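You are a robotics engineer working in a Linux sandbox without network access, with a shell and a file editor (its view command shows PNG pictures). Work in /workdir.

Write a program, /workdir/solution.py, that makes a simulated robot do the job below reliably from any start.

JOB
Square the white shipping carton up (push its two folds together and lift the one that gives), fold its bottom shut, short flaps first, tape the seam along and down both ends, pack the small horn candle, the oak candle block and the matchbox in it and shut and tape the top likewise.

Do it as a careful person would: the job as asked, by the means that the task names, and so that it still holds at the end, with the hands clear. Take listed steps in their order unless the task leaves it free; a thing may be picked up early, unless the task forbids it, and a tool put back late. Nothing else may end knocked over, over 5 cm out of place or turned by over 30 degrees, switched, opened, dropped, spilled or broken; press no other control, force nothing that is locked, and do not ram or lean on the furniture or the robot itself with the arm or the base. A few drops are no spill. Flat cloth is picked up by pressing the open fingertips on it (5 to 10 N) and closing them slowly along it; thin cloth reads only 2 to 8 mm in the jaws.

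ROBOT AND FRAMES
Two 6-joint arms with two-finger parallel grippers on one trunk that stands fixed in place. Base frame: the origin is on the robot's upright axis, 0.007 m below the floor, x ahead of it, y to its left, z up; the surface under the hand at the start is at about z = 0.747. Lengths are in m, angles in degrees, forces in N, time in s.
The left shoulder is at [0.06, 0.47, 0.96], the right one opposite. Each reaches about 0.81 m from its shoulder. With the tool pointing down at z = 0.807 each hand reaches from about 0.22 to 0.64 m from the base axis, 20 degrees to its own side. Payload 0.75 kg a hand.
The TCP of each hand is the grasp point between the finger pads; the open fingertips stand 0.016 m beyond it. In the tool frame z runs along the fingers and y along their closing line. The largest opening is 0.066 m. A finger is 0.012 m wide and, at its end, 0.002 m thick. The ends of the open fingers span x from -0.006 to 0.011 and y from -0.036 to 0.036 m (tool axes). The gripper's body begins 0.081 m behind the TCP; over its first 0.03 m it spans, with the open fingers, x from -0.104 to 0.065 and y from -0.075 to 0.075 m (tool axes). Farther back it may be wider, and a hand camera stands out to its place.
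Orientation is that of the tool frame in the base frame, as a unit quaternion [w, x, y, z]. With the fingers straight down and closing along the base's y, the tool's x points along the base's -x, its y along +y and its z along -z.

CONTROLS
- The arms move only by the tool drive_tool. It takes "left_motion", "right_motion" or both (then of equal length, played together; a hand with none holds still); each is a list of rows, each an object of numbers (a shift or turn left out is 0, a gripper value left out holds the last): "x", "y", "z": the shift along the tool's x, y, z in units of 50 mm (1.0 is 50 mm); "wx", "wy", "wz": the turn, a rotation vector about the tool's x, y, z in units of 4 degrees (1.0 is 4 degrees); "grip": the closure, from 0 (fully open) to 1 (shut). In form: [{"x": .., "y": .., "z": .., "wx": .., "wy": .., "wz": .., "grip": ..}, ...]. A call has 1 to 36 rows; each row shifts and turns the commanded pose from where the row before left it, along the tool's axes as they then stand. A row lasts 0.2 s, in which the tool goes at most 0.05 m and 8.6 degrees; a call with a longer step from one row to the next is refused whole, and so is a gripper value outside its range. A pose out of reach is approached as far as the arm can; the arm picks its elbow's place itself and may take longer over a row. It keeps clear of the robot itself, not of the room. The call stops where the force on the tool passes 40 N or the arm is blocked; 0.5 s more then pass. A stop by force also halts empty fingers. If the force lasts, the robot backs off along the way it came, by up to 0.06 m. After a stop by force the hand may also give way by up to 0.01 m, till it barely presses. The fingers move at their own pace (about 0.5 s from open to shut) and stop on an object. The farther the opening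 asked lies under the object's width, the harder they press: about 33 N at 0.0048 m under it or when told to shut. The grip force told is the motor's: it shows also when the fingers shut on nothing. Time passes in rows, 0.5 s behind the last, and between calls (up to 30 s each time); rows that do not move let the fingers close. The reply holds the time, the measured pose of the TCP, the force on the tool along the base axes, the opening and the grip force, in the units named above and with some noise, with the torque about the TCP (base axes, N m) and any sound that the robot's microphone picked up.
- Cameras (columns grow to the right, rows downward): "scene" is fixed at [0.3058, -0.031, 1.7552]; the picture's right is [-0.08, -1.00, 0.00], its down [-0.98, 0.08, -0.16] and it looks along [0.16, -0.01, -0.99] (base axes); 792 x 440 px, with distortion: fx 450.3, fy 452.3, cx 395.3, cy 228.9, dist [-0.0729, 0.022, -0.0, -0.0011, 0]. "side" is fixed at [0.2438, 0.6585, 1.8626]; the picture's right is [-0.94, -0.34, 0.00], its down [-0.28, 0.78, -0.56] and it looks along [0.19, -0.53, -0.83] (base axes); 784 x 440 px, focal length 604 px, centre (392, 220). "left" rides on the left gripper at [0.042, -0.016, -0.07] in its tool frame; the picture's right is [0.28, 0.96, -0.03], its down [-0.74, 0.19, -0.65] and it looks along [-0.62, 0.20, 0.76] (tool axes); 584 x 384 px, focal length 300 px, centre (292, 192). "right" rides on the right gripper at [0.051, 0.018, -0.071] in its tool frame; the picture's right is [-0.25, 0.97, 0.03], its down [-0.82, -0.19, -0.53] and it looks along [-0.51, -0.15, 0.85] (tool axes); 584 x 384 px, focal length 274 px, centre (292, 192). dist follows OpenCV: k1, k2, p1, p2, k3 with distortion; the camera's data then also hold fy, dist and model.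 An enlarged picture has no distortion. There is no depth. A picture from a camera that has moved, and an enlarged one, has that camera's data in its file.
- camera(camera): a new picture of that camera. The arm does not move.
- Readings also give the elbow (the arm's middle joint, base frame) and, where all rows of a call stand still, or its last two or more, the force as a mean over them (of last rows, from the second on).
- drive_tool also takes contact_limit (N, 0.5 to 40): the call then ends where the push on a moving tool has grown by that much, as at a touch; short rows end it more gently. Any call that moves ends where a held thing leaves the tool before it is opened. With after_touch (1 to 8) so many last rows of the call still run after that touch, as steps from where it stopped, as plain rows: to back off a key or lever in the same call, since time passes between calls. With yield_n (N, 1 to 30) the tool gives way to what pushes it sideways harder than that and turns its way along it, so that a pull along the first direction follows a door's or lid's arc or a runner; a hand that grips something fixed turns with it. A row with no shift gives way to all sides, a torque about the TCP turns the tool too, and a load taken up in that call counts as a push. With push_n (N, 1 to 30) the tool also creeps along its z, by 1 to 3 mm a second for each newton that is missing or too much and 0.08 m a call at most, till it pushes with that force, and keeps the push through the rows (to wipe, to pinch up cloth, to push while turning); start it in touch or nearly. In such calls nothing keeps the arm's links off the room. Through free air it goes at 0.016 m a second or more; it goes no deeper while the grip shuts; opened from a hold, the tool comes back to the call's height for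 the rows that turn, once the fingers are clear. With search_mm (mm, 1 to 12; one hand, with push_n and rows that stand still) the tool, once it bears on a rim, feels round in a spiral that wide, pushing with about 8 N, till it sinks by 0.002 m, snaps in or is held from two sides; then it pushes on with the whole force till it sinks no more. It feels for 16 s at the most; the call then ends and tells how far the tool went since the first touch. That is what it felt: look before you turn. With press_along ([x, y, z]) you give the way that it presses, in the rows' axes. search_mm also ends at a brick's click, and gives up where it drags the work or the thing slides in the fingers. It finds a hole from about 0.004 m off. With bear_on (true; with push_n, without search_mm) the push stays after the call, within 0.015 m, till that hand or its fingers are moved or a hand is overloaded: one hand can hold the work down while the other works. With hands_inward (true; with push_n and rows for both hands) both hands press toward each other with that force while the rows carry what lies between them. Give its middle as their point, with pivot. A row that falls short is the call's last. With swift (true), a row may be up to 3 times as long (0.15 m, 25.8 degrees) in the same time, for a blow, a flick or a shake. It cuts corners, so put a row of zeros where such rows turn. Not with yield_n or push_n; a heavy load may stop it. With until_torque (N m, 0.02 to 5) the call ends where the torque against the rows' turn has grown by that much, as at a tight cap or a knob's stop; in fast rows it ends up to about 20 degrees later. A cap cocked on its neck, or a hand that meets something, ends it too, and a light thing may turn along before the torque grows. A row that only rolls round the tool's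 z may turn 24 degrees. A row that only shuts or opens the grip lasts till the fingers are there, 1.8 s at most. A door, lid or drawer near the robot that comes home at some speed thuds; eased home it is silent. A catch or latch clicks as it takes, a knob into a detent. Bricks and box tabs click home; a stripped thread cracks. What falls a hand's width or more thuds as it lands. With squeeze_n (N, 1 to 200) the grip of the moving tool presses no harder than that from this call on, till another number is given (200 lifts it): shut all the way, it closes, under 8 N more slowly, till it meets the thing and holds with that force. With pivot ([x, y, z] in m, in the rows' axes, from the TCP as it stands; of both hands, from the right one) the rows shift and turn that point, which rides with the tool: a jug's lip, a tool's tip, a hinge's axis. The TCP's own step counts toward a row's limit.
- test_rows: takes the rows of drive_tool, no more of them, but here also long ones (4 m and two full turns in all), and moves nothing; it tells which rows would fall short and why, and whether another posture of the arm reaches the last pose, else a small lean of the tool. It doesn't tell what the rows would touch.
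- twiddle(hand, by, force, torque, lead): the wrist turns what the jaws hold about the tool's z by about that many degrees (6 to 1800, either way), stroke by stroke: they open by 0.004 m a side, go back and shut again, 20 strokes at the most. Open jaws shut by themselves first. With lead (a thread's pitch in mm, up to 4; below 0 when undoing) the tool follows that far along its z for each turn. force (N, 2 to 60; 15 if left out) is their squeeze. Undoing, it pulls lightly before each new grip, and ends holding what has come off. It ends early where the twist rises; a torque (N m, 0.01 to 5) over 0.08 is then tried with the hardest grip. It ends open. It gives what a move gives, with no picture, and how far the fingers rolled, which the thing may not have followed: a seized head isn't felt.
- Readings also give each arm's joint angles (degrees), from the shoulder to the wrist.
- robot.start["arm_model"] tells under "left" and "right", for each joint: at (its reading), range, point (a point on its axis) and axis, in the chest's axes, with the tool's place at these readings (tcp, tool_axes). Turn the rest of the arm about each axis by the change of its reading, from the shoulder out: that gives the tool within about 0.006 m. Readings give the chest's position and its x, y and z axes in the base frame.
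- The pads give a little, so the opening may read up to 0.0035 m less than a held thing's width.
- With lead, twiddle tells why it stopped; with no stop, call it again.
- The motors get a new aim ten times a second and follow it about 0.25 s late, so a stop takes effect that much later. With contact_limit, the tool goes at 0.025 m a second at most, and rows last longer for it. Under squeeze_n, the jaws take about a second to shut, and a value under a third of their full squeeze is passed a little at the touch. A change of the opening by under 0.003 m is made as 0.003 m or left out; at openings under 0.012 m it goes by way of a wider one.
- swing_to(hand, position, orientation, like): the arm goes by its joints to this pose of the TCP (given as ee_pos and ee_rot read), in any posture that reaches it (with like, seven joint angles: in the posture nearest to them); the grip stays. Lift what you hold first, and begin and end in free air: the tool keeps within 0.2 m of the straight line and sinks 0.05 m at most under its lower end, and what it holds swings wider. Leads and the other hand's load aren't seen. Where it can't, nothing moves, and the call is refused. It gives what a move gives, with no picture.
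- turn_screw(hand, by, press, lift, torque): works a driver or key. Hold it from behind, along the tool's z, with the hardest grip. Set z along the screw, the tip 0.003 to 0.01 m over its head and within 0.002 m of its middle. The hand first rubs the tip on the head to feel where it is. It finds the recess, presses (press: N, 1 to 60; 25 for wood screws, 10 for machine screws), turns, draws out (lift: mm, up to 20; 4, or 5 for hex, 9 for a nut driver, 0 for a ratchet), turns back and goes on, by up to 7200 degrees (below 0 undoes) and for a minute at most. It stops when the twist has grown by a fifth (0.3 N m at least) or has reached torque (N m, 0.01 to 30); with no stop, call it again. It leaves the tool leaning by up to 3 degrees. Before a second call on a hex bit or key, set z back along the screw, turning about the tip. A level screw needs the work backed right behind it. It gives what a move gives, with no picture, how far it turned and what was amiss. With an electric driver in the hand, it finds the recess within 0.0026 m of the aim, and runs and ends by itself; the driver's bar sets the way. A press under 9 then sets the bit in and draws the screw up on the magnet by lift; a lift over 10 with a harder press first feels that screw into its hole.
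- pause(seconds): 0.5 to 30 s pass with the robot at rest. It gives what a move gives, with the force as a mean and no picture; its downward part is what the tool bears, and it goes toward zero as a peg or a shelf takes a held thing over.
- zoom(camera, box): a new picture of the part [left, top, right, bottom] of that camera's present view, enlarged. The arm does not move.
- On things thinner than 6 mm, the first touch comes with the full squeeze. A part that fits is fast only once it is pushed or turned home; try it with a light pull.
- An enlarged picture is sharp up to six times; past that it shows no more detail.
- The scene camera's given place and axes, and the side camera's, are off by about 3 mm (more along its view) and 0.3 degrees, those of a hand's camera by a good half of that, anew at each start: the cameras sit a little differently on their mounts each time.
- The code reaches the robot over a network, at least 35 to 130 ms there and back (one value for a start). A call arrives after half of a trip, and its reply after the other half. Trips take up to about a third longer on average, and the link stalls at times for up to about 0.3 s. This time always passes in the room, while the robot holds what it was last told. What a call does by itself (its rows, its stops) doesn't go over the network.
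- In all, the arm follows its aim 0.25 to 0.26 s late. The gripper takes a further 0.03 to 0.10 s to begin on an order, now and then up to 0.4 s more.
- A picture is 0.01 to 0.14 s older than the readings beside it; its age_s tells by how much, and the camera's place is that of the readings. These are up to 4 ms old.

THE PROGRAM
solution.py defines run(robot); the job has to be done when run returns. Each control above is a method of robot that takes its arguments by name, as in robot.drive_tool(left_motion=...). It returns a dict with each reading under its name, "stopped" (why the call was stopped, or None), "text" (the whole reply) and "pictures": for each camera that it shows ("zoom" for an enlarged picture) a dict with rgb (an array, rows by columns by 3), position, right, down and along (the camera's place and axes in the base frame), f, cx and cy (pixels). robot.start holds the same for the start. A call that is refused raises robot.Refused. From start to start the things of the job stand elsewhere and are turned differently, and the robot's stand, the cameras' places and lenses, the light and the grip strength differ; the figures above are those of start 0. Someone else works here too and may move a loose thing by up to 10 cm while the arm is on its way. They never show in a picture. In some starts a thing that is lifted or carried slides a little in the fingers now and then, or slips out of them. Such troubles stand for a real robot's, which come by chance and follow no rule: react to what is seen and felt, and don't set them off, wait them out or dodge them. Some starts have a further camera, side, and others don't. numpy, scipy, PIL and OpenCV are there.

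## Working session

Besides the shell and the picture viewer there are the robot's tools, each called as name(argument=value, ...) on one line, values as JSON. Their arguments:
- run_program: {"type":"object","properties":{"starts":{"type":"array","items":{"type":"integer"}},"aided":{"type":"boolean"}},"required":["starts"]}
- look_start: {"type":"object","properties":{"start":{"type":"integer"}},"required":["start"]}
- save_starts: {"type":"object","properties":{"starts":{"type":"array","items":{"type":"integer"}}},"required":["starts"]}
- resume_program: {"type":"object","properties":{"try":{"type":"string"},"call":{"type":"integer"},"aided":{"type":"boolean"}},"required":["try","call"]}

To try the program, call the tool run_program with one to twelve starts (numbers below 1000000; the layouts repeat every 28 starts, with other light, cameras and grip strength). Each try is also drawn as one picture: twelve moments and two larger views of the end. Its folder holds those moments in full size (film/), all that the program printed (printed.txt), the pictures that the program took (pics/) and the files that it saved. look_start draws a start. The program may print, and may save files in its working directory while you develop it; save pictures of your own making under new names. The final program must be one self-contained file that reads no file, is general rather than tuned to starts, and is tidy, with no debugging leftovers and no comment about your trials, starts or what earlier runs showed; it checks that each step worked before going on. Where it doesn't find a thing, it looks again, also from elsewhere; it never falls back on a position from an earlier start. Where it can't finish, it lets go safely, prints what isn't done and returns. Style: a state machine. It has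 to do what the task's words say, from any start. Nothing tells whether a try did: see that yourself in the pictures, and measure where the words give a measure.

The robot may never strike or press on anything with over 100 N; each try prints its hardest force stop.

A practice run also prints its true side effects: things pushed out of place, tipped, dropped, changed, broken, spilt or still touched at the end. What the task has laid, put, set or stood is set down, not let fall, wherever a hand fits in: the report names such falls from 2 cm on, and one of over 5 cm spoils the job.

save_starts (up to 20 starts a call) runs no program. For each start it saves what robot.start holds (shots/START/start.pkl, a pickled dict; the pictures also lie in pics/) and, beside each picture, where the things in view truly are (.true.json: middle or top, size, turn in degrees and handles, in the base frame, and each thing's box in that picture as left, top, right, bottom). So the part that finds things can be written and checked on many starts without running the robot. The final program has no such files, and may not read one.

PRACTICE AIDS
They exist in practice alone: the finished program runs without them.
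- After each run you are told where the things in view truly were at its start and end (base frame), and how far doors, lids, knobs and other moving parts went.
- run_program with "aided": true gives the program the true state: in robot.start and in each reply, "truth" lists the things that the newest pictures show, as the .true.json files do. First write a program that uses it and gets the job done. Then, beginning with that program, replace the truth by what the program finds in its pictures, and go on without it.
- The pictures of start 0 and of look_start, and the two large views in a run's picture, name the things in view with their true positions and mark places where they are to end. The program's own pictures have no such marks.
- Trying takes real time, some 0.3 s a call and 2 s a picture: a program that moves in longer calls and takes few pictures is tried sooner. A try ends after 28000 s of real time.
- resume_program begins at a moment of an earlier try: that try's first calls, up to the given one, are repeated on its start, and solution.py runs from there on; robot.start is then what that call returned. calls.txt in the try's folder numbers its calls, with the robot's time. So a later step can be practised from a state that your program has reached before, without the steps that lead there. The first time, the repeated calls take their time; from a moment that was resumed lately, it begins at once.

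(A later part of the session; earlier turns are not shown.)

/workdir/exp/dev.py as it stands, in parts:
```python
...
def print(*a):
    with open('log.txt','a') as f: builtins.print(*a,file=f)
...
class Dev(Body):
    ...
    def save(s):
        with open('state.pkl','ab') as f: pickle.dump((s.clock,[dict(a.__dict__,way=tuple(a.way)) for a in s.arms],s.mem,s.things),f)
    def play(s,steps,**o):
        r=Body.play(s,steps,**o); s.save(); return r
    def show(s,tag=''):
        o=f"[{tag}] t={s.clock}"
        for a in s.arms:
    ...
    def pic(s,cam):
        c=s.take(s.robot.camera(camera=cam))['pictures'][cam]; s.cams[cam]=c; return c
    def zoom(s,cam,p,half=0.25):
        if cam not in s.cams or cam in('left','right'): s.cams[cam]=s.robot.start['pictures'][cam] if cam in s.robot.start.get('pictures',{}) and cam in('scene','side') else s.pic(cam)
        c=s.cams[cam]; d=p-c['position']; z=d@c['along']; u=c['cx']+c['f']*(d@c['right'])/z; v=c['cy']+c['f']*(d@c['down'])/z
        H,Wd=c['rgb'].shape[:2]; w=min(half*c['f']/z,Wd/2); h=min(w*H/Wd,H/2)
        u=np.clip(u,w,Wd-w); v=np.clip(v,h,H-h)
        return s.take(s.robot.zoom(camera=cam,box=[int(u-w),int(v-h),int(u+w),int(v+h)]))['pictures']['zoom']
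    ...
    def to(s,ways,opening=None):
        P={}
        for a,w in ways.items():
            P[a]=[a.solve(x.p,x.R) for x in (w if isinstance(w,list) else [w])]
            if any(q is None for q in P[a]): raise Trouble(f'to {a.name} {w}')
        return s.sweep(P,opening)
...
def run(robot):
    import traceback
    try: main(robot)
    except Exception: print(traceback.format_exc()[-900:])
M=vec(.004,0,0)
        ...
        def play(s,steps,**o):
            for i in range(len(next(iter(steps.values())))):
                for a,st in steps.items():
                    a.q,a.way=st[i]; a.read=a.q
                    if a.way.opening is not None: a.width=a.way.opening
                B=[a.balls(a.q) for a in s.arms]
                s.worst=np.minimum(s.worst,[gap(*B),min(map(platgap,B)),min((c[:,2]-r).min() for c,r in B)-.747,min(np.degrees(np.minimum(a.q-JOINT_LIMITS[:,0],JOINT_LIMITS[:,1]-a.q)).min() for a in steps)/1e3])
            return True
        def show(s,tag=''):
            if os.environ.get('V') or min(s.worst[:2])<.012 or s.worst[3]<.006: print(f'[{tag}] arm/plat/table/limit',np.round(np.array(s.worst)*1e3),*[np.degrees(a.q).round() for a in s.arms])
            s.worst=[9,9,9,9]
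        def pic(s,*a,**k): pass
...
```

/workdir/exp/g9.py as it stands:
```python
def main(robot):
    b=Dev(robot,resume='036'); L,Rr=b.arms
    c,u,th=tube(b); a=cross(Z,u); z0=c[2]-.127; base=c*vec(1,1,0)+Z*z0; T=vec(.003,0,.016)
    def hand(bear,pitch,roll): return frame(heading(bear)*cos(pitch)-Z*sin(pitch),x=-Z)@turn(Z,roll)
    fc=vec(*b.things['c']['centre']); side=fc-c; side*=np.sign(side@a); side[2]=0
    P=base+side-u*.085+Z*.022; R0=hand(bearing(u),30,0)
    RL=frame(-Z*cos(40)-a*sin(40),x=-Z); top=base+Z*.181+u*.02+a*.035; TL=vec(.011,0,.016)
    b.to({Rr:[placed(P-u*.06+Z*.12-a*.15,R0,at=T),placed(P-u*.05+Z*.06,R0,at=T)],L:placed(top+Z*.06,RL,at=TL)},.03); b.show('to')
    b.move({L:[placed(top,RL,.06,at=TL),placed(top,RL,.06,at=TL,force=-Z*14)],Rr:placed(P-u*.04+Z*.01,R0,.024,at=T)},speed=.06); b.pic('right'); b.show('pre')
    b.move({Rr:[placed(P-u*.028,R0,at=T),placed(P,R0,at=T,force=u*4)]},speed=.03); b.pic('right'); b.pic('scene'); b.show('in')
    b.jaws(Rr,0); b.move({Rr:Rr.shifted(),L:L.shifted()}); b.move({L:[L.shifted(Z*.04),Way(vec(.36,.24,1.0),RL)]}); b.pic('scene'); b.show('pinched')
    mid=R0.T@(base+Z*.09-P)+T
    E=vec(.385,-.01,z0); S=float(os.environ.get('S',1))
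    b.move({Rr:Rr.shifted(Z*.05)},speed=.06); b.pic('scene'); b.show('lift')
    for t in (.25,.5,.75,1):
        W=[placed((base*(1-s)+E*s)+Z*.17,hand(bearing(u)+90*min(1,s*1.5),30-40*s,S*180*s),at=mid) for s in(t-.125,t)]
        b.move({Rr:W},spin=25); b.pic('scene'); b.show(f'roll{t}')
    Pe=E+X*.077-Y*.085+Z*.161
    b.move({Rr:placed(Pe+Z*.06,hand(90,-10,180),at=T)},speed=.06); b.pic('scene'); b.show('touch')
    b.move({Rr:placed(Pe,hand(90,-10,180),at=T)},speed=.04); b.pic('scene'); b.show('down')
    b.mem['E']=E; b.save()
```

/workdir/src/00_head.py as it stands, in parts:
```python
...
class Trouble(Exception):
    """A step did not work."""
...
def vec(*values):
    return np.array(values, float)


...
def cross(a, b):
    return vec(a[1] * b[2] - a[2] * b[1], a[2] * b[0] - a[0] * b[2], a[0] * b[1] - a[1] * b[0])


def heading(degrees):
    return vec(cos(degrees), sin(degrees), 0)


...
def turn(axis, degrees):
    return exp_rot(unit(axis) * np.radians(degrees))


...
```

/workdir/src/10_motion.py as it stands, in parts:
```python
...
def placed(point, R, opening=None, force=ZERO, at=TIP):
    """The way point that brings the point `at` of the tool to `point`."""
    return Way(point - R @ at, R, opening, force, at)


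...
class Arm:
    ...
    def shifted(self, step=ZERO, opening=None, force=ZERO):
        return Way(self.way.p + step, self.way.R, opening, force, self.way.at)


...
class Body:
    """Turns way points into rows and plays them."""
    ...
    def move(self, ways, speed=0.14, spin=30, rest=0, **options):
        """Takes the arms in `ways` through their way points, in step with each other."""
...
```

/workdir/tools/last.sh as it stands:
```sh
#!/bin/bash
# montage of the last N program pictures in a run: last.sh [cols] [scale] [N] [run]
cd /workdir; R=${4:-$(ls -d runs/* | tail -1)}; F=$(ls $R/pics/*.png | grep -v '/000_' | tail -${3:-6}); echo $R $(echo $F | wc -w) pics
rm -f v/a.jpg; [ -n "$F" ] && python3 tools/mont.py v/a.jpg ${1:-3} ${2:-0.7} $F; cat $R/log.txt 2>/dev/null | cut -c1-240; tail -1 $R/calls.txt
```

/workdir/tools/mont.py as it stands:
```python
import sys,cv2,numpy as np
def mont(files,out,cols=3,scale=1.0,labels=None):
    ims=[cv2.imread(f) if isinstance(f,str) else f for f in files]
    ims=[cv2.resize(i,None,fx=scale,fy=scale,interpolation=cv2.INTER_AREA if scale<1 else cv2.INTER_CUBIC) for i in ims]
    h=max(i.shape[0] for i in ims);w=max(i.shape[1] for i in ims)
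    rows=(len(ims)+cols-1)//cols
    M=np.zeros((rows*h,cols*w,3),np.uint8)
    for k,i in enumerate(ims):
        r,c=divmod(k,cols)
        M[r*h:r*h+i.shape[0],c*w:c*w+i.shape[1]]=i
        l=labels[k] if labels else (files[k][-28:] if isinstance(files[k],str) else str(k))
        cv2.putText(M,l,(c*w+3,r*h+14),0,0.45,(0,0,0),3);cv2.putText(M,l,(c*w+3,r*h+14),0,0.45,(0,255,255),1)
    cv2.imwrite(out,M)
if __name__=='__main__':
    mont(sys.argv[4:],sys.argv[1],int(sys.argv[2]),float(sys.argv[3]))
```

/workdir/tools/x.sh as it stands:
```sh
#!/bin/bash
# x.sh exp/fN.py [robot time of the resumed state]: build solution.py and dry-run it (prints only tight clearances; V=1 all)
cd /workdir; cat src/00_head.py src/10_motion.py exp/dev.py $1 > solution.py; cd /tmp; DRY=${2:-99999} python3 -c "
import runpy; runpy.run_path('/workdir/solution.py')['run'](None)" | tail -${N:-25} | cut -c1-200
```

```bash
cd /workdir && python3 - <<'E'
s=open('exp/g9.py').read()
i=s.index("    E=vec(.385")
s=s[:i]+'''    E=vec(.43,-.07,z0); B=10; u2=heading(B); a2=cross(Z,u2)
    b.move({Rr:Rr.shifted(Z*.05)},speed=.06); b.pic('scene'); b.show('lift')
    for t in (.25,.5,.75,1):
        W=[placed((base*(1-s)+E*s)+Z*.17,hand(B*s,30-30*s,-180*s),at=mid) for s in(t-.125,t)]
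        b.move({Rr:W},spin=25); b.pic('scene'); b.show(f'roll{t}')
    foot=E-a2*.077+u2*.114
    for k in (30,20,10,0):
        b.move({Rr:placed(foot+turn(a2,k)@(-u2*.199+Z*.159),hand(B,0,180),at=T)},speed=.05); b.pic('scene'); b.show(f'down{k}')
    b.zoom('scene',E+Z*.1,.3); b.mem['E']=E; b.save()
'''
open('exp/g9.py','w').write(s)
E
V=1 tools/x.sh exp/g9.py 530.4 | tail -9
```

```text
[lift] arm/plat/table/limit [182.   5.  23.  13.] [ 20.  -4. 116.  41.  61. -87.] [ 81.  49.  80. -73.  65. 122.]
[roll0.25] arm/plat/table/limit [192.  20.  48.  19.] [ 20.  -4. 116.  41.  61. -87.] [ 80.  40. 109. -90.  65. 101.]
[roll0.5] arm/plat/table/limit [248.  18.  41.  28.] [ 20.  -4. 116.  41.  61. -87.] [  71.   31.  129. -109.   68.   70.]
[roll0.75] arm/plat/table/limit [319.  45.  61.  37.] [ 20.  -4. 116.  41.  61. -87.] [  63.   18.  135. -120.   68.   21.]
[roll1] arm/plat/table/limit [325.  94. 115.  39.] [ 20.  -4. 116.  41.  61. -87.] [  65.   12.  128. -119.   69.  -34.]
[down30] arm/plat/table/limit [314. 129. 119.  42.] [ 20.  -4. 116.  41.  61. -87.] [  57.   22.  121. -128.   66.  -29.]
[down20] arm/plat/table/limit [315. 101.  99.  43.] [ 20.  -4. 116.  41.  61. -87.] [  62.   22.  127. -125.   72.  -25.]
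[down10] arm/plat/table/limit [323.  68.  73.  42.] [ 20.  -4. 116.  41.  61. -87.] [  68.   25.  131. -121.   78.  -20.]
[down0] arm/plat/table/limit [336.  35.  41.  36.] [ 20.  -4. 116.  41.  61. -87.] [  73.   31.  133. -118.   83.  -14.]
```

resume_program(try="036_start72", call=278, aided=true)

```text
start 72: the program ran to its end; ended at 568 s after 37 calls; force stops 0; side effects: none; picture: runs/038_start72/film.png
truly, at the start (base frame, m): white shipping carton middle [0.413, -0.042, 0.749], turned -86.0 degrees; small horn candle middle [0.347, 0.204, 0.761], turned 101.0 degrees; white shipping carton inside top [0.369, -0.044, 0.826], turned -86.0 degrees; oak candle block middle [0.468, 0.191, 0.767], turned 91.0 degrees; matchbox middle [0.601, 0.223, 0.758], turned -92.0 degrees; white shipping carton left bottom flap middle [0.326, -0.012, 0.756], turned to 0.0 degrees (shut 90.0, open 0.0); white shipping carton front bottom flap middle [0.325, -0.047, 0.749], turned to 0.0 degrees (shut 90.0, open 0.0); folded blue t-shirt middle [0.407, 0.388, 0.779], turned -87.0 degrees; white shipping carton back bottom flap middle [0.334, -0.197, 0.759], turned to 0.0 degrees (shut 90.0, open 0.0); white shipping carton left wall middle [0.411, -0.007, 0.756], turned to 2.0 degrees (shut 90.0, open 0.0); folded blue t-shirt middle [0.417, 0.392, 0.758], turned -90.0 degrees; white shipping carton back wall middle [0.423, -0.191, 0.759], turned to 178.0 degrees (shut 90.0, open 0.0); white shipping carton left top flap middle [0.496, -0.001, 0.756], turned to 0.0 degrees (shut 90.0, open 0.0); white shipping carton front top flap middle [0.502, -0.036, 0.749], turned to 0.0 degrees (shut 90.0, open 0.0); white shipping carton back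 top flap middle [0.512, -0.185, 0.759], turned to 0.0 degrees (shut 90.0, open 0.0)
truly, at the end (base frame, m): white shipping carton middle [0.473, -0.135, 0.874], turned 2.0 degrees; small horn candle middle [0.347, 0.204, 0.761], turned 101.0 degrees; white shipping carton inside top [0.47, -0.058, 0.919], turned 2.0 degrees; oak candle block middle [0.468, 0.191, 0.767], turned 91.0 degrees; matchbox middle [0.601, 0.223, 0.758], turned -92.0 degrees; white shipping carton left wall middle [0.361, -0.062, 0.874], turned to 87.4 degrees (shut 90.0, open 0.0); white shipping carton left bottom flap middle [0.4, -0.062, 0.921], turned to 89.8 degrees (shut 90.0, open 0.0); white shipping carton front bottom flap middle [0.471, -0.097, 0.926], turned to 88.0 degrees (shut 90.0, open 0.0); white shipping carton left top flap middle [0.361, -0.062, 0.789], turned to -1.1 degrees (shut 90.0, open 0.0); white shipping carton front top flap middle [0.473, -0.134, 0.785], turned to 1.2 degrees (shut 90.0, open 0.0); white shipping carton back bottom flap middle [0.475, -0.019, 0.926], turned to 87.7 degrees (shut 90.0, open 0.0); white shipping carton back wall middle [0.473, 0.019, 0.874], turned to 92.6 degrees (shut 90.0, open 0.0); white shipping carton right bottom flap middle [0.547, -0.053, 0.921], turned to 89.9 degrees (shut 90.0, open 0.0); white shipping carton back top flap middle [0.473, 0.018, 0.785], turned to 0.7 degrees (shut 90.0, open 0.0); white shipping carton right wall middle [0.585, -0.053, 0.874], turned to 87.4 degrees (shut 90.0, open 0.0); folded blue t-shirt middle [0.407, 0.388, 0.779], turned -87.0 degrees
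truly, parts that move: white shipping carton left bottom flap turns from 90 (shut) to 0 (open) degrees: 0 at the start, 0 to 89.9 on the way, 89.8 at the end; white shipping carton front bottom flap turns from 90 (shut) to 0 (open) degrees: 0 at the start, 0 to 88 on the way, 88 at the end; white shipping carton back bottom flap turns from 90 (shut) to 0 (open) degrees: 0 at the start, 0 to 87.7 on the way, 87.7 at the end; white shipping carton left wall turns from 90 (shut) to 0 (open) degrees: 2 at the start, 2 to 87.4 on the way, 87.4 at the end; white shipping carton back wall turns from 90 (shut) to 0 (open) degrees: 178 at the start, 92.6 to 178 on the way, 92.6 at the end; white shipping carton left top flap turns from 90 (shut) to 0 (open) degrees: 0 at the start, -1.1 to 0 on the way, -1.1 at the end; white shipping carton front top flap turns from 90 (shut) to 0 (open) degrees: 0 at the start, 0 to 1.2 on the way, 1.2 at the end; white shipping carton back top flap turns from 90 (shut) to 0 (open) degrees: 0 at the start, 0 to 0.7 on the way, 0.7 at the end
```

```bash
cd /workdir && tools/last.sh 4 0.5 14
```

```text
runs/038_start72 14 pics
  ! 535.7 right hand out of reach, approached as far as the arm can: row 22 (row 22: the arm would meet the robot's body; short by 0.006 m and 0.0 degrees)
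[to] t=537.3 L e=[ 0  0 -1] r=0.2 F=[-10   7   0] w=30 R e=[0 0 0] r=0.1 F=[-1 -7  3] w=30 | c=[0.396, -0.119, 0.874] -4 90 bbf=88 fbf=88 ftf=2? lbf=90 ltf=-1 lw=87 rbf=90 
  ! 538.2 right hand out of reach, approached as far as the arm can: row 2 (row 2: the arm would meet the robot's body; short by 0.003 m and 0.0 degrees)
[pre] t=539.8 L e=[ 1  0 -1] r=0.3 F=[ 1 -1  3] w=60 R e=[0 1 0] r=0.1 F=[ 0 -8  2] w=24 | c=[0.396, -0.119, 0.874] -4 90 bbf=88 fbf=88 ftf=2? lbf=90 ltf=-1 lw=87 rbf=90 
  ! 540.7 right hand out of reach, approached as far as the arm can: row 1 (row 1: the arm would meet the robot's body; short by 0.005 m and 0.0 degrees)
[in] t=542.2 L e=[0 0 0] r=0.0 F=[2 0 2] w=60 R e=[0 1 0] r=0.2 F=[ -2 -10   2] w=24 | c=[0.396, -0.119, 0.874] -4 90 bbf=88 fbf=88 ftf=2? lbf=90 ltf=-1 lw=87 rbf=90 
[pinched] t=549.1 L e=[1 1 1] r=0.3 F=[ 7 -4  1] w=60 R e=[0 1 0] r=0.2 F=[ 0 -9  2] w=0 | c=[0.396, -0.119, 0.874] -4 90 bbf=88 fbf=88 ftf=2? lbf=90 ltf=-1 lw=87 rbf=90 
[lift] t=550.7 L e=[0 1 0] r=0.3 F=[ 8 -4  1] w=60 R e=[0 1 0] r=0.5 F=[ 0  1 -6] w=0 | c=[0.396, -0.119, 0.874] -4 90 bbf=88 fbf=88 ftf=2? lbf=90 ltf=-1 lw=87 rbf=90 
[roll0.25] t=553.4 L e=[0 1 0] r=0.3 F=[ 8 -4  1] w=60 R e=[-1  1  0] r=0.1 F=[ 1  7 -7] w=0 | c=[0.442, -0.125, 0.874] -5 90 bbf=88 fbf=88 ftf=2? lbf=90 ltf=-1 lw=87 rbf=90 
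[roll0.5] t=556.0 L e=[0 1 0] r=0.3 F=[ 9 -4  1] w=60 R e=[ 0  1 -1] r=0.1 F=[ 2  6 -8] w=0 | c=[0.473, -0.135, 0.874] 2 90 bbf=88 fbf=88 ftf=2? lbf=90 ltf=-1 lw=87 rbf=90 
[roll0.75] t=558.7 L e=[0 1 0] r=0.3 F=[ 8 -5  2] w=60 R e=[1 1 0] r=0.2 F=[ 1  6 -7] w=0 | c=[0.473, -0.135, 0.874] 2 90 bbf=88 fbf=88 ftf=2? lbf=90 ltf=-1 lw=87 rbf=90 
[roll1] t=561.3 L e=[0 1 0] r=0.3 F=[ 8 -4  1] w=60 R e=[-1  0  0] r=0.2 F=[ 0 -2 -6] w=0 | c=[0.473, -0.135, 0.874] 2 90 bbf=88 fbf=88 ftf=2? lbf=90 ltf=-1 lw=87 rbf=90 
[down30] t=563.4 L e=[0 1 0] r=0.3 F=[ 9 -4  2] w=60 R e=[-1 -1 -1] r=0.3 F=[-6 -6  3] w=0 | c=[0.473, -0.135, 0.874] 2 90 bbf=88 fbf=88 ftf=2? lbf=90 ltf=-1 lw=87 rbf=90 
[down20] t=565.0 L e=[0 1 0] r=0.3 F=[ 8 -4  1] w=60 R e=[0 2 0] r=0.3 F=[3 1 4] w=0 | c=[0.473, -0.135, 0.874] 2 90 bbf=88 fbf=88 ftf=2? lbf=90 ltf=-1 lw=87 rbf=90 
[down10] t=566.7 L e=[0 1 0] r=0.3 F=[ 8 -4  1] w=60 R e=[0 1 0] r=0.2 F=[1 2 3] w=0 | c=[0.473, -0.135, 0.874] 2 90 bbf=88 fbf=88 ftf=2? lbf=90 ltf=-1 lw=87 rbf=90 
[down0] t=568.3 L e=[0 1 0] r=0.3 F=[ 8 -3  0] w=60 R e=[1 1 0] r=0.3 F=[1 2 4] w=0 | c=[0.473, -0.135, 0.874] 2 90 bbf=88 fbf=88 ftf=2? lbf=90 ltf=-1 lw=87 rbf=90 
315 568.4 s zoom
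```

View /workdir/v/a.jpg

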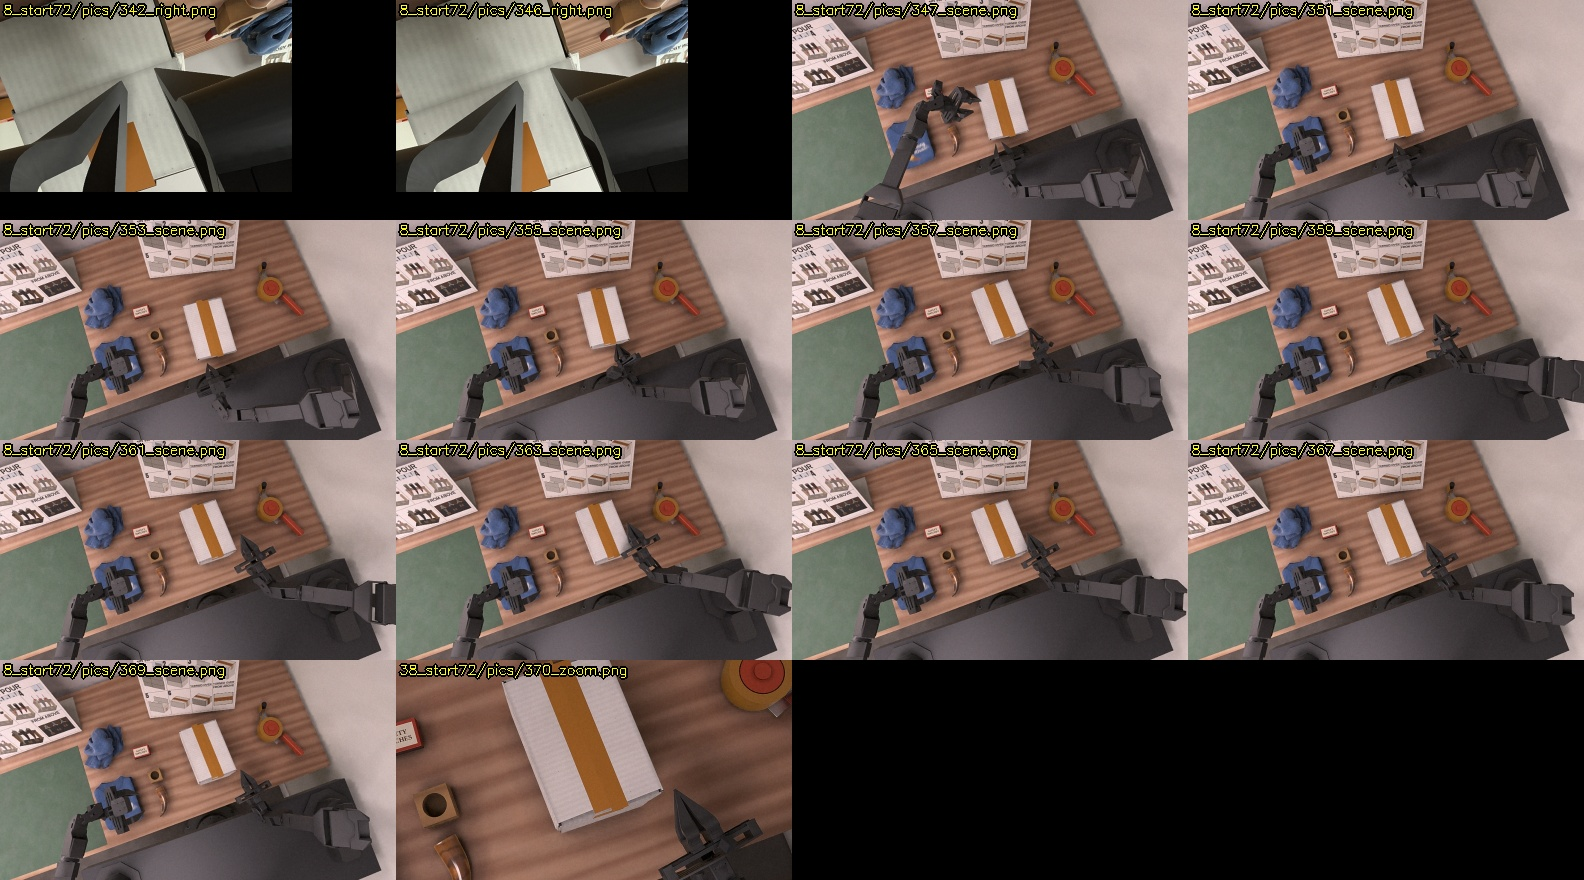

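```bash
cd /workdir && python3 - <<'E'
s=open('exp/dev.py').read()
s=s.replace("r=Body.play(s,steps,**o); s.save(); return r","r=Body.play(s,steps,**o); s.save()\n        if not r and 'contact_limit' not in o: s.pic('scene'); s.show('ABORT'); raise Trouble('stopped')\n        return r")
s=s.replace("print(traceback.format_exc()[-900:])","print(traceback.format_exc()[-450:])")
open('exp/dev.py','w').write(s)
s=open('exp/g9.py').read()
s=s.replace("resume='036'","resume='038'").replace("b.to({Rr:[placed(P-u*.06+Z*.12-a*.15,R0,at=T),","b.move({Rr:Rr.shifted(-X*.05)}); b.to({Rr:[placed(P-u*.09+Z*.12-a*.15,R0,at=T),").replace("+u*.02+a*.035","-u*.02+a*.035").replace("E=vec(.43,-.07,z0)","E=vec(.44,-.05,z0)")
open('exp/g9.py','w').write(s)
E
tools/x.sh exp/g9.py
```

```text
[to] arm/plat/table/limit [108. -12.  41.  21.] [ 44.  39.  51.  27.  64. -50.] [ 80.  46.  84. -74.  63. 122.]
```

resume_program(try="038_start72", call=315, aided=true)

```text
start 72: the program ran to its end; ended at 571 s after 6 calls; force stops 0; side effects: none; picture: runs/039_start72/film.png
truly, at the start (base frame, m): white shipping carton middle [0.413, -0.042, 0.749], turned -86.0 degrees; small horn candle middle [0.347, 0.204, 0.761], turned 101.0 degrees; white shipping carton inside top [0.369, -0.044, 0.826], turned -86.0 degrees; oak candle block middle [0.468, 0.191, 0.767], turned 91.0 degrees; matchbox middle [0.601, 0.223, 0.758], turned -92.0 degrees; white shipping carton left bottom flap middle [0.326, -0.012, 0.756], turned to 0.0 degrees (shut 90.0, open 0.0); white shipping carton front bottom flap middle [0.325, -0.047, 0.749], turned to 0.0 degrees (shut 90.0, open 0.0); folded blue t-shirt middle [0.407, 0.388, 0.779], turned -87.0 degrees; white shipping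 carton back bottom flap middle [0.334, -0.197, 0.759], turned to 0.0 degrees (shut 90.0, open 0.0); white shipping carton left wall middle [0.411, -0.007, 0.756], turned to 2.0 degrees (shut 90.0, open 0.0); folded blue t-shirt middle [0.417, 0.392, 0.758], turned -90.0 degrees; white shipping carton back wall middle [0.423, -0.191, 0.759], turned to 178.0 degrees (shut 90.0, open 0.0); white shipping carton left top flap middle [0.496, -0.001, 0.756], turned to 0.0 degrees (shut 90.0, open 0.0); white shipping carton front top flap middle [0.502, -0.036, 0.749], turned to 0.0 degrees (shut 90.0, open 0.0); white shipping carton back top flap middle [0.512, -0.185, 0.759], turned to 0.0 degrees (shut 90.0, open 0.0)
truly, at the end (base frame, m): white shipping carton middle [0.473, -0.135, 0.874], turned 2.0 degrees; small horn candle middle [0.347, 0.204, 0.761], turned 101.0 degrees; white shipping carton inside top [0.47, -0.058, 0.919], turned 2.0 degrees; oak candle block middle [0.468, 0.191, 0.767], turned 91.0 degrees; matchbox middle [0.601, 0.223, 0.758], turned -92.0 degrees; white shipping carton left wall middle [0.361, -0.062, 0.874], turned to 87.4 degrees (shut 90.0, open 0.0); white shipping carton left bottom flap middle [0.4, -0.062, 0.921], turned to 89.8 degrees (shut 90.0, open 0.0); white shipping carton left top flap middle [0.361, -0.062, 0.789], turned to -1.1 degrees (shut 90.0, open 0.0); white shipping carton front bottom flap middle [0.471, -0.097, 0.926], turned to 88.0 degrees (shut 90.0, open 0.0); white shipping carton front top flap middle [0.473, -0.134, 0.785], turned to 1.2 degrees (shut 90.0, open 0.0); white shipping carton back bottom flap middle [0.475, -0.019, 0.926], turned to 87.7 degrees (shut 90.0, open 0.0); white shipping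 carton back wall middle [0.473, 0.019, 0.874], turned to 92.6 degrees (shut 90.0, open 0.0); white shipping carton right bottom flap middle [0.547, -0.053, 0.921], turned to 89.9 degrees (shut 90.0, open 0.0); white shipping carton back top flap middle [0.473, 0.018, 0.785], turned to 0.7 degrees (shut 90.0, open 0.0); folded blue t-shirt middle [0.407, 0.388, 0.779], turned -87.0 degrees; white shipping carton right wall middle [0.585, -0.053, 0.874], turned to 87.4 degrees (shut 90.0, open 0.0)
truly, parts that move: white shipping carton left bottom flap turns from 90 (shut) to 0 (open) degrees: 0 at the start, 0 to 89.9 on the way, 89.8 at the end; white shipping carton front bottom flap turns from 90 (shut) to 0 (open) degrees: 0 at the start, 0 to 88 on the way, 88 at the end; white shipping carton back bottom flap turns from 90 (shut) to 0 (open) degrees: 0 at the start, 0 to 87.7 on the way, 87.7 at the end; white shipping carton left wall turns from 90 (shut) to 0 (open) degrees: 2 at the start, 2 to 87.4 on the way, 87.4 at the end; white shipping carton back wall turns from 90 (shut) to 0 (open) degrees: 178 at the start, 92.6 to 178 on the way, 92.6 at the end; white shipping carton left top flap turns from 90 (shut) to 0 (open) degrees: 0 at the start, -1.1 to 0 on the way, -1.1 at the end; white shipping carton front top flap turns from 90 (shut) to 0 (open) degrees: 0 at the start, 0 to 1.2 on the way, 1.2 at the end; white shipping carton back top flap turns from 90 (shut) to 0 (open) degrees: 0 at the start, 0 to 0.7 on the way, 0.7 at the end
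```

```bash
cd /workdir && tools/last.sh 4 0.5 14 | sed 's/[bflr]bf=[0-9?]* //g'
```

```text
runs/039_start72 4 pics
  ! 569.6 right hand out of reach, approached as far as the arm can: row 2 (row 2: the arm would meet the robot's body; short by 0.025 m and 0.0 degrees)
[ABORT] t=571.1 L e=[0 0 0] r=0.0 F=[ 5 -3  0] w=60 R e=[0 0 0] r=0.0 F=[ 2  4 -8] w=0 | c=[0.473, -0.135, 0.874] 2 90 ftf=2? ltf=-1 lw=87 
    return self.play({arm: s[1:] + s[-1:] * rest for arm, s in steps.items()}, **options)
           ~~~~~~~~~^^^^^^^^^^^^^^^^^^^^^^^^^^^^^^^^^^^^^^^^^^^^^^^^^^^^^^^^^^^^^^^^^^^^^
  File "solution.py", line 399, in play
    if not r and 'contact_limit' not in o: s.pic('scene'); s.show('ABORT'); raise Trouble('stopped')
                                                                            ^^^^^^^^^^^^^^^^^^^^^^^^
<run_path>.Trouble: stopped

321 571.2 s camera
```

View /workdir/v/a.jpg

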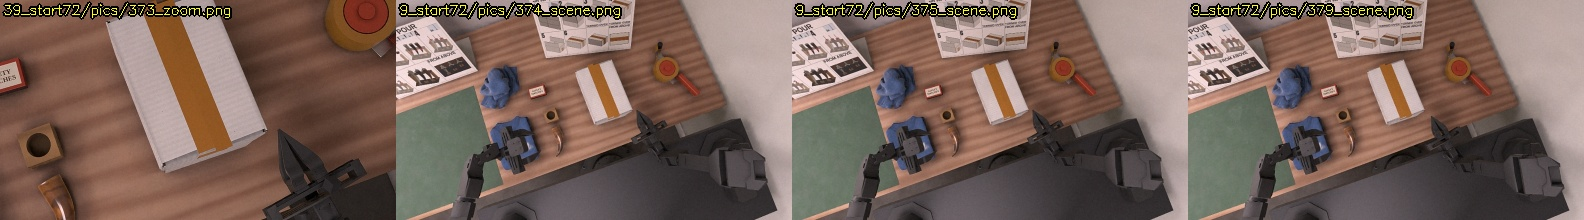

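```bash
cd /workdir && sed -i 's/Rr.shifted(-X\*.05)/Rr.shifted(-X*.03+Z*.08)/' exp/g9.py && tools/x.sh exp/g9.py 568.5
```

```text
(no output)
```

resume_program(try="038_start72", call=315, aided=true)

```text
start 72: the program ran to its end; ended at 607 s after 32 calls; force stops 0; side effects: order box back top is still touched; order box left top is still touched; picture: runs/040_start72/film.png
truly, at the start (base frame, m): white shipping carton middle [0.413, -0.042, 0.749], turned -86.0 degrees; small horn candle middle [0.347, 0.204, 0.761], turned 101.0 degrees; white shipping carton inside top [0.369, -0.044, 0.826], turned -86.0 degrees; oak candle block middle [0.468, 0.191, 0.767], turned 91.0 degrees; matchbox middle [0.601, 0.223, 0.758], turned -92.0 degrees; white shipping carton left bottom flap middle [0.326, -0.012, 0.756], turned to 0.0 degrees (shut 90.0, open 0.0); white shipping carton front bottom flap middle [0.325, -0.047, 0.749], turned to 0.0 degrees (shut 90.0, open 0.0); folded blue t-shirt middle [0.407, 0.388, 0.779], turned -87.0 degrees; white shipping carton back bottom flap middle [0.334, -0.197, 0.759], turned to 0.0 degrees (shut 90.0, open 0.0); white shipping carton left wall middle [0.411, -0.007, 0.756], turned to 2.0 degrees (shut 90.0, open 0.0); folded blue t-shirt middle [0.417, 0.392, 0.758], turned -90.0 degrees; white shipping carton back wall middle [0.423, -0.191, 0.759], turned to 178.0 degrees (shut 90.0, open 0.0); white shipping carton left top flap middle [0.496, -0.001, 0.756], turned to 0.0 degrees (shut 90.0, open 0.0); white shipping carton front top flap middle [0.502, -0.036, 0.749], turned to 0.0 degrees (shut 90.0, open 0.0); white shipping carton back top flap middle [0.512, -0.185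, 0.759], turned to 0.0 degrees (shut 90.0, open 0.0)
truly, at the end (base frame, m): white shipping carton middle [0.422, 0.027, 0.805], turned 10.0 degrees; small horn candle middle [0.347, 0.204, 0.761], turned 101.0 degrees; white shipping carton inside top [0.435, -0.048, 0.759], turned 10.0 degrees; oak candle block middle [0.468, 0.191, 0.767], turned 91.0 degrees; matchbox middle [0.601, 0.223, 0.758], turned -92.0 degrees; white shipping carton left top flap middle [0.341, -0.066, 0.886], turned to 20.3 degrees (shut 90.0, open 0.0); white shipping carton back top flap middle [0.455, -0.125, 0.891], turned to -0.9 degrees (shut 90.0, open 0.0); white shipping carton left wall middle [0.328, -0.067, 0.803], turned to 87.4 degrees (shut 90.0, open 0.0); white shipping carton back wall middle [0.455, -0.123, 0.802], turned to 92.6 degrees (shut 90.0, open 0.0); white shipping carton left bottom flap middle [0.366, -0.058, 0.756], turned to 89.6 degrees (shut 90.0, open 0.0); white shipping carton front top flap middle [0.422, 0.025, 0.894], turned to 1.3 degrees (shut 90.0, open 0.0); white shipping carton back bottom flap middle [0.448, -0.085, 0.751], turned to 87.7 degrees (shut 90.0, open 0.0); white shipping carton front bottom flap middle [0.429, -0.01, 0.752], turned to 88.0 degrees (shut 90.0, open 0.0); white shipping carton right top flap middle [0.548, -0.031, 0.889], turned to 0.9 degrees (shut 90.0, open 0.0); white shipping carton right bottom flap middle [0.512, -0.037, 0.757], turned to 89.6 degrees (shut 90.0, open 0.0); white shipping carton right wall middle [0.549, -0.029, 0.804], turned to 87.4 degrees (shut 90.0, open 0.0)
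truly, parts that move: white shipping carton left bottom flap turns from 90 (shut) to 0 (open) degrees: 0 at the start, 0 to 89.8 on the way, 89.6 at the end; white shipping carton front bottom flap turns from 90 (shut) to 0 (open) degrees: 0 at the start, 0 to 88 on the way, 88 at the end; white shipping carton back bottom flap turns from 90 (shut) to 0 (open) degrees: 0 at the start, 0 to 87.8 on the way, 87.7 at the end; white shipping carton left wall turns from 90 (shut) to 0 (open) degrees: 2 at the start, 2 to 87.4 on the way, 87.4 at the end; white shipping carton back wall turns from 90 (shut) to 0 (open) degrees: 178 at the start, 92.6 to 178 on the way, 92.6 at the end; white shipping carton left top flap turns from 90 (shut) to 0 (open) degrees: 0 at the start, -1.1 to 27.6 on the way, 20.3 at the end; white shipping carton front top flap turns from 90 (shut) to 0 (open) degrees: 0 at the start, 0 to 1.9 on the way, 1.3 at the end; white shipping carton back top flap turns from 90 (shut) to 0 (open) degrees: 0 at the start, -1.4 to 0.7 on the way, -0.9 at the end
```

```bash
cd /workdir && tools/last.sh 4 0.5 14 | sed 's/[bflr]bf=[0-9?]* //g'
```

```text
runs/040_start72 14 pics
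[to] t=577.4 L e=[ 0 -2  0] r=0.4 F=[-13  14  -4] w=30 R e=[-1  1 -1] r=0.3 F=[ -2 -10   4] w=30 | c=[0.473, -0.135, 0.874] 2 90 ftf=1 ltf=-1 lw=87 
[pre] t=579.8 L e=[-1 -2  0] r=0.3 F=[ 1 -2 13] w=60 R e=[1 0 0] r=0.4 F=[-2 -9  5] w=24 | c=[0.473, -0.136, 0.874] 2 90 ftf=2 ltf=-1 lw=87 
[in] t=582.0 L e=[-1 -2  0] r=0.3 F=[ 1 -1 14] w=60 R e=[ 0  0 -4] r=0.3 F=[ -7 -12   3] w=24 | c=[0.473, -0.136, 0.874] 2 90 ftf=2 ltf=28 lw=87 
[pinched] t=587.7 L e=[0 2 0] r=0.6 F=[ 8 -4  0] w=60 R e=[ 1  1 -4] r=0.3 F=[1 2 0] w=2 | c=[0.474, -0.134, 0.874] 2 90 ftf=1 ltf=25 lw=87 
[lift] t=589.3 L e=[-1  1  0] r=0.5 F=[ 8 -4  1] w=60 R e=[ 1 -1 -2] r=0.4 F=[ 3 11 -7] w=2 | c=[0.472, -0.137, 0.925] 2 90 ftf=1 ltf=25 lw=87 
[roll0.25] t=592.0 L e=[-1  2  0] r=0.5 F=[ 9 -4  0] w=60 R e=[-1  0 -3] r=0.4 F=[ 2  8 -8] w=2 | c=[0.474, -0.084, 0.995] 23 131 ftf=1 ltf=25 lw=87 
[roll0.5] t=594.6 L e=[-1  2  0] r=0.5 F=[ 7 -4  2] w=60 R e=[ 0  0 -4] r=0.6 F=[ 3  5 -9] w=2 | c=[0.452, -0.017, 0.989] 36 164 ftf=1 ltf=25 lw=87 
[roll0.75] t=597.3 L e=[-1  2  0] r=0.5 F=[ 8 -4  1] w=60 R e=[-2 -1 -4] r=0.7 F=[ 2  6 -7] w=2 | c=[0.415, 0.024, 0.937] 30 132 btf=-1 ftf=1 ltf=24 lw=87 
[roll1] t=599.9 L e=[-1  2  0] r=0.5 F=[ 7 -4  1] w=60 R e=[ 0  0 -3] r=0.2 F=[ 0 -2 -5] w=2 | c=[0.402, 0.018, 0.872] 9 88 btf=-1 ftf=1 ltf=24 lw=87 
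[down30] t=602.0 L e=[-1  2  0] r=0.5 F=[ 7 -4  1] w=60 R e=[-2  2  4] r=0.9 F=[-6 -5  6] w=2 | c=[0.459, 0.033, 0.85] 10 89 btf=-1 ftf=1 ltf=24 lw=87 
[down20] t=603.6 L e=[-1  2  0] r=0.5 F=[ 7 -4  0] w=60 R e=[1 0 5] r=1.2 F=[2 1 5] w=2 | c=[0.445, 0.03, 0.839] 10 90 btf=-1 ftf=1 ltf=23 lw=87 
[down10] t=605.3 L e=[-1  2  0] r=0.5 F=[ 8 -5  1] w=60 R e=[0 1 3] r=0.8 F=[2 1 3] w=2 | c=[0.431, 0.029, 0.821] 10 90 btf=-1 ftf=1 ltf=22 lw=87 
[down0] t=606.9 L e=[-1  2  0] r=0.5 F=[ 7 -3  1] w=60 R e=[2 1 4] r=1.5 F=[ 2 -1  9] w=2 | c=[0.422, 0.027, 0.805] 10 91 ftf=1 ltf=20 lw=87 
347 607.0 s zoom
```

View /workdir/v/a.jpg

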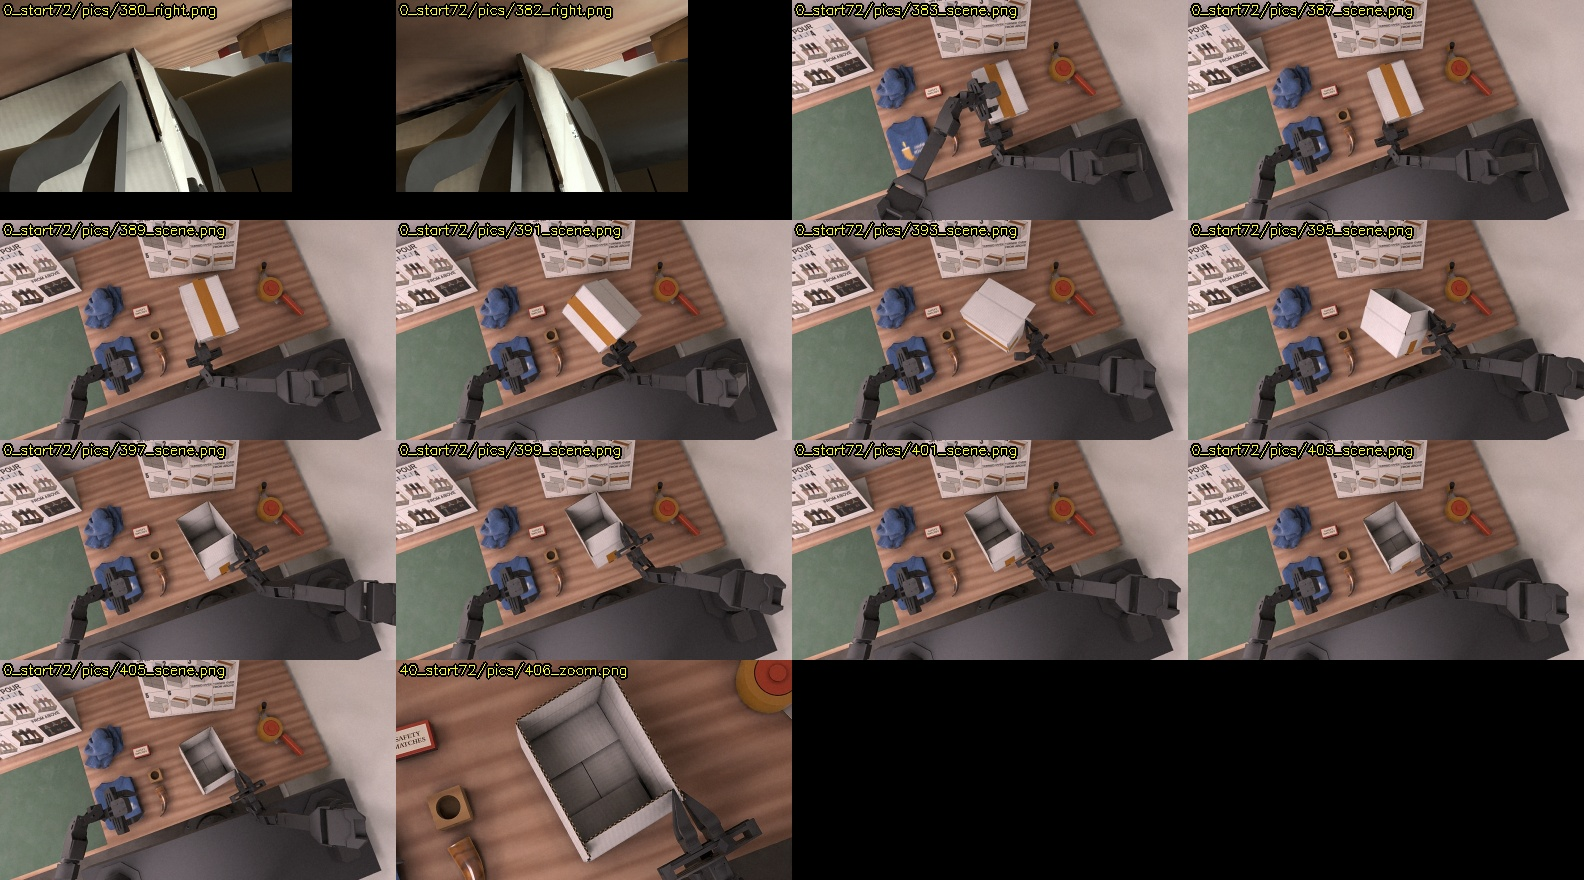

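```bash
cd /workdir
python3 - <<'E'
import json,glob
d=json.load(open(glob.glob('shots/0/pics/*scene.true.json')[0]))
for t in d['things']: print(t)
E
cat tools/rect.py | head -60; cat tools/env.py
```

```text
{'name': 'white shipping carton', 'centre': [0.456, -0.062, 0.749], 'size': [0.22, 0.101, 0.004], 'yaw': -90.0, 'tilt': 0, 'foot_top_z': [0.747, 0.751]}
{'name': 'small horn candle', 'centre': [0.386, 0.151, 0.762], 'size': [0.092, 0.045, 0.135], 'yaw': 123.0, 'tilt': 86, 'foot_top_z': [0.728, 0.796], 'box': [294, 235, 329, 308]}
{'name': 'white shipping carton inside', 'top': [0.412, -0.062, 0.826], 'size': [0.208, 0.138], 'yaw': -90.0}
{'name': 'oak candle block', 'centre': [0.53, 0.178, 0.765], 'size': [0.055, 0.055, 0.036], 'yaw': -73.0, 'tilt': 0, 'foot_top_z': [0.747, 0.784], 'box': [280, 192, 314, 225]}
{'name': 'matchbox', 'centre': [0.622, 0.188, 0.758], 'size': [0.08, 0.051, 0.021], 'yaw': 39.0, 'tilt': 0, 'foot_top_z': [0.747, 0.768], 'box': [271, 150, 313, 192]}
{'name': 'white shipping carton front bottom flap', 'centre': [0.367, -0.062, 0.749], 'handles': [[0.338, -0.027, 0.749]], 'moves': 'turns', 'axis': [0.0, 1.0, 0.0], 'pivot': [0.406, -0.062, 0.749], 'now': 0.0, 'shut_open': [90.0, 0.0], 'box': [363, 289, 405, 294]}
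{'name': 'white shipping carton left bottom flap', 'centre': [0.371, -0.027, 0.755], 'handles': [[0.342, -0.051, 0.756]], 'moves': 'turns', 'axis': [0.0, -1.0, 0.03], 'pivot': [0.41, -0.027, 0.755], 'now': 0.0, 'shut_open': [90.0, 0.0], 'box': [361, 252, 426, 292]}
{'name': 'white shipping carton back bottom flap', 'centre': [0.367, -0.212, 0.758], 'handles': [[0.337, -0.248, 0.758]], 'moves': 'turns', 'axis': [0.0, -1.0, 0.0], 'pivot': [0.405, -0.212, 0.758], 'now': 0.0, 'shut_open': [90.0, 0.0], 'box': [469, 247, 527, 282]}
{'name': 'white shipping carton left wall', 'centre': [0.456, -0.027, 0.755], 'moves': 'turns', 'axis': [-1.0, 0.0, 0.0], 'pivot': [0.456, -0.102, 0.756], 'now': 2.0, 'shut_open': [90.0, 0.0], 'box': [356, 210, 426, 258]}
{'name': 'white shipping carton back wall', 'centre': [0.456, -0.212, 0.758], 'moves': 'turns', 'axis': [-1.0, 0.0, 0.0], 'pivot': [0.456, -0.322, 0.756], 'now': 178.0, 'shut_open': [90.0, 0.0], 'box': [422, 201, 524, 254]}
{'name': 'white shipping carton left top flap', 'centre': [0.541, -0.027, 0.755], 'handles': [[0.571, -0.027, 0.755]], 'moves': 'turns', 'axis': [0.0, 1.0, -0.03], 'pivot': [0.503, -0.027, 0.755], 'now': 0.0, 'shut_open': [90.0, 0.0], 'box': [356, 178, 421, 216]}
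{'name': 'white shipping carton front top flap', 'centre': [0.545, -0.063, 0.749], 'handles': [[0.575, -0.063, 0.749]], 'moves': 'turns', 'axis': [0.0, -1.0, 0.0], 'pivot': [0.507, -0.063, 0.749], 'now': 0.0, 'shut_open': [90.0, 0.0], 'box': [356, 178, 424, 210]}
{'name': 'white shipping carton back top flap', 'centre': [0.545, -0.212, 0.758], 'handles': [[0.575, -0.212, 0.758]], 'moves': 'turns', 'axis': [0.0, 1.0, 0.0], 'pivot': [0.507, -0.212, 0.758], 'now': 0.0, 'shut_open': [90.0, 0.0], 'box': [421, 170, 517, 209]}
{'name': 'folded blue t-shirt', 'centre': [0.419, 0.345, 0.778], 'size': [0.189, 0.229, 0.021], 'yaw': -82.0, 'tilt': 0, 'foot_top_z': [0.768, 0.789], 'box': [177, 210, 266, 320]}
{'name': 'folded blue t-shirt', 'centre': [0.428, 0.35, 0.757], 'size': [0.189, 0.229, 0.021], 'yaw': -85.0, 'tilt': 0, 'foot_top_z': [0.745, 0.77], 'box': [184, 211, 262, 303]}
import sys; sys.path.insert(0,'/workdir/exp')
from lib import *
from builtins import print
import cv2
def P2(c,P):
    d=P-c['position']; z=d@c['along']; x=d@c['right']/z; y=d@c['down']/z
    if 'dist' in c:
        k=c['dist']; r2=x*x+y*y; g=1+k[0]*r2+k[1]*r2*r2
        x,y=x*g+2*k[2]*x*y+k[3]*(r2+2*x*x),y*g+k[2]*(r2+2*y*y)+2*k[3]*x*y
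    return np.stack([c['cx']+c['f']*x-.5,c['cy']+c.get('fy',c['f'])*y-.5],-1)
def rectify(c,O,e1,e2,r1,r2,res):
    g1,g2=np.meshgrid(np.arange(r1[0],r1[1],res),np.arange(r2[0],r2[1],res))
    uv=P2(c,O+g1[...,None]*e1+g2[...,None]*e2).astype(np.float32)
    return cv2.remap(c['rgb'],uv[...,0],uv[...,1],cv2.INTER_CUBIC)[...,::-1].copy()
def grid(im,r1,r2,res,step=.01):
    for v in np.arange(np.ceil(r1[0]/step)*step,r1[1],step):
        x=int(round((v-r1[0])/res))
        for w in np.arange(np.ceil(r2[0]/step)*step,r2[1],step):
            y=int(round((w-r2[0])/res)); cv2.circle(im,(x,y),2 if round(v/step)%5==0 and round(w/step)%5==0 else 0,(255,0,0),-1)
        if round(v/step)%5==0: cv2.putText(im,str(round(v*1e3)),(x-10,12),0,.4,(0,255,255))
    for w in np.arange(np.ceil(r2[0]/step)*step,r2[1],step):
        if round(w/step)%5==0: cv2.putText(im,str(round(w*1e3)),(0,int((w-r2[0])/res)+4),0,.4,(0,255,255))
    return im
def loadpic(f):
    c={k:(np.array(v) if isinstance(v,list) else v) for k,v in json.load(open(f[:-4]+'.json')).items()}; c['rgb']=cv2.imread(f)[...,::-1].copy(); return c
def trueflat(tr):
    T={t['name'][22:]:t for t in tr if 'carton' in t['name']}
    L={'':(.11,0),'left wall':(.075,0),'back wall':(.26,0),'right wall':(.295,0)}
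    for e,s in(('top',1),('bottom',-1)):
        L.update({f'front {e} flap':(.11,s*.089),f'back {e} flap':(.26,s*.089),f'left {e} flap':(.075,s*.085),f'right {e} flap':(.295,s*.085)})
    a=np.array([complex(*L[k]) for k in T if k in L]); b=np.array([complex(*T[k]['centre'][:2]) for k in T if k in L])
    r=np.sum((b-b.mean())*np.conj(a-a.mean())); r/=abs(r); o=b.mean()-r*a.mean()
    zs=[T[k]['centre'][2]-{'':.002,'f':.002,'l':.0086,'b':.0112,'r':.0046}[k[:1]] for k in T if k in L]
    u=A(r.real,r.imag,0); return A(o.real,o.imag,np.mean(zs)),u,np.cross(Z,u)
import builtins
exec(open('/workdir/src/00_head.py').read()+open('/workdir/src/10_motion.py').read()+open('/workdir/exp/dev.py').read()); print=builtins.print
```

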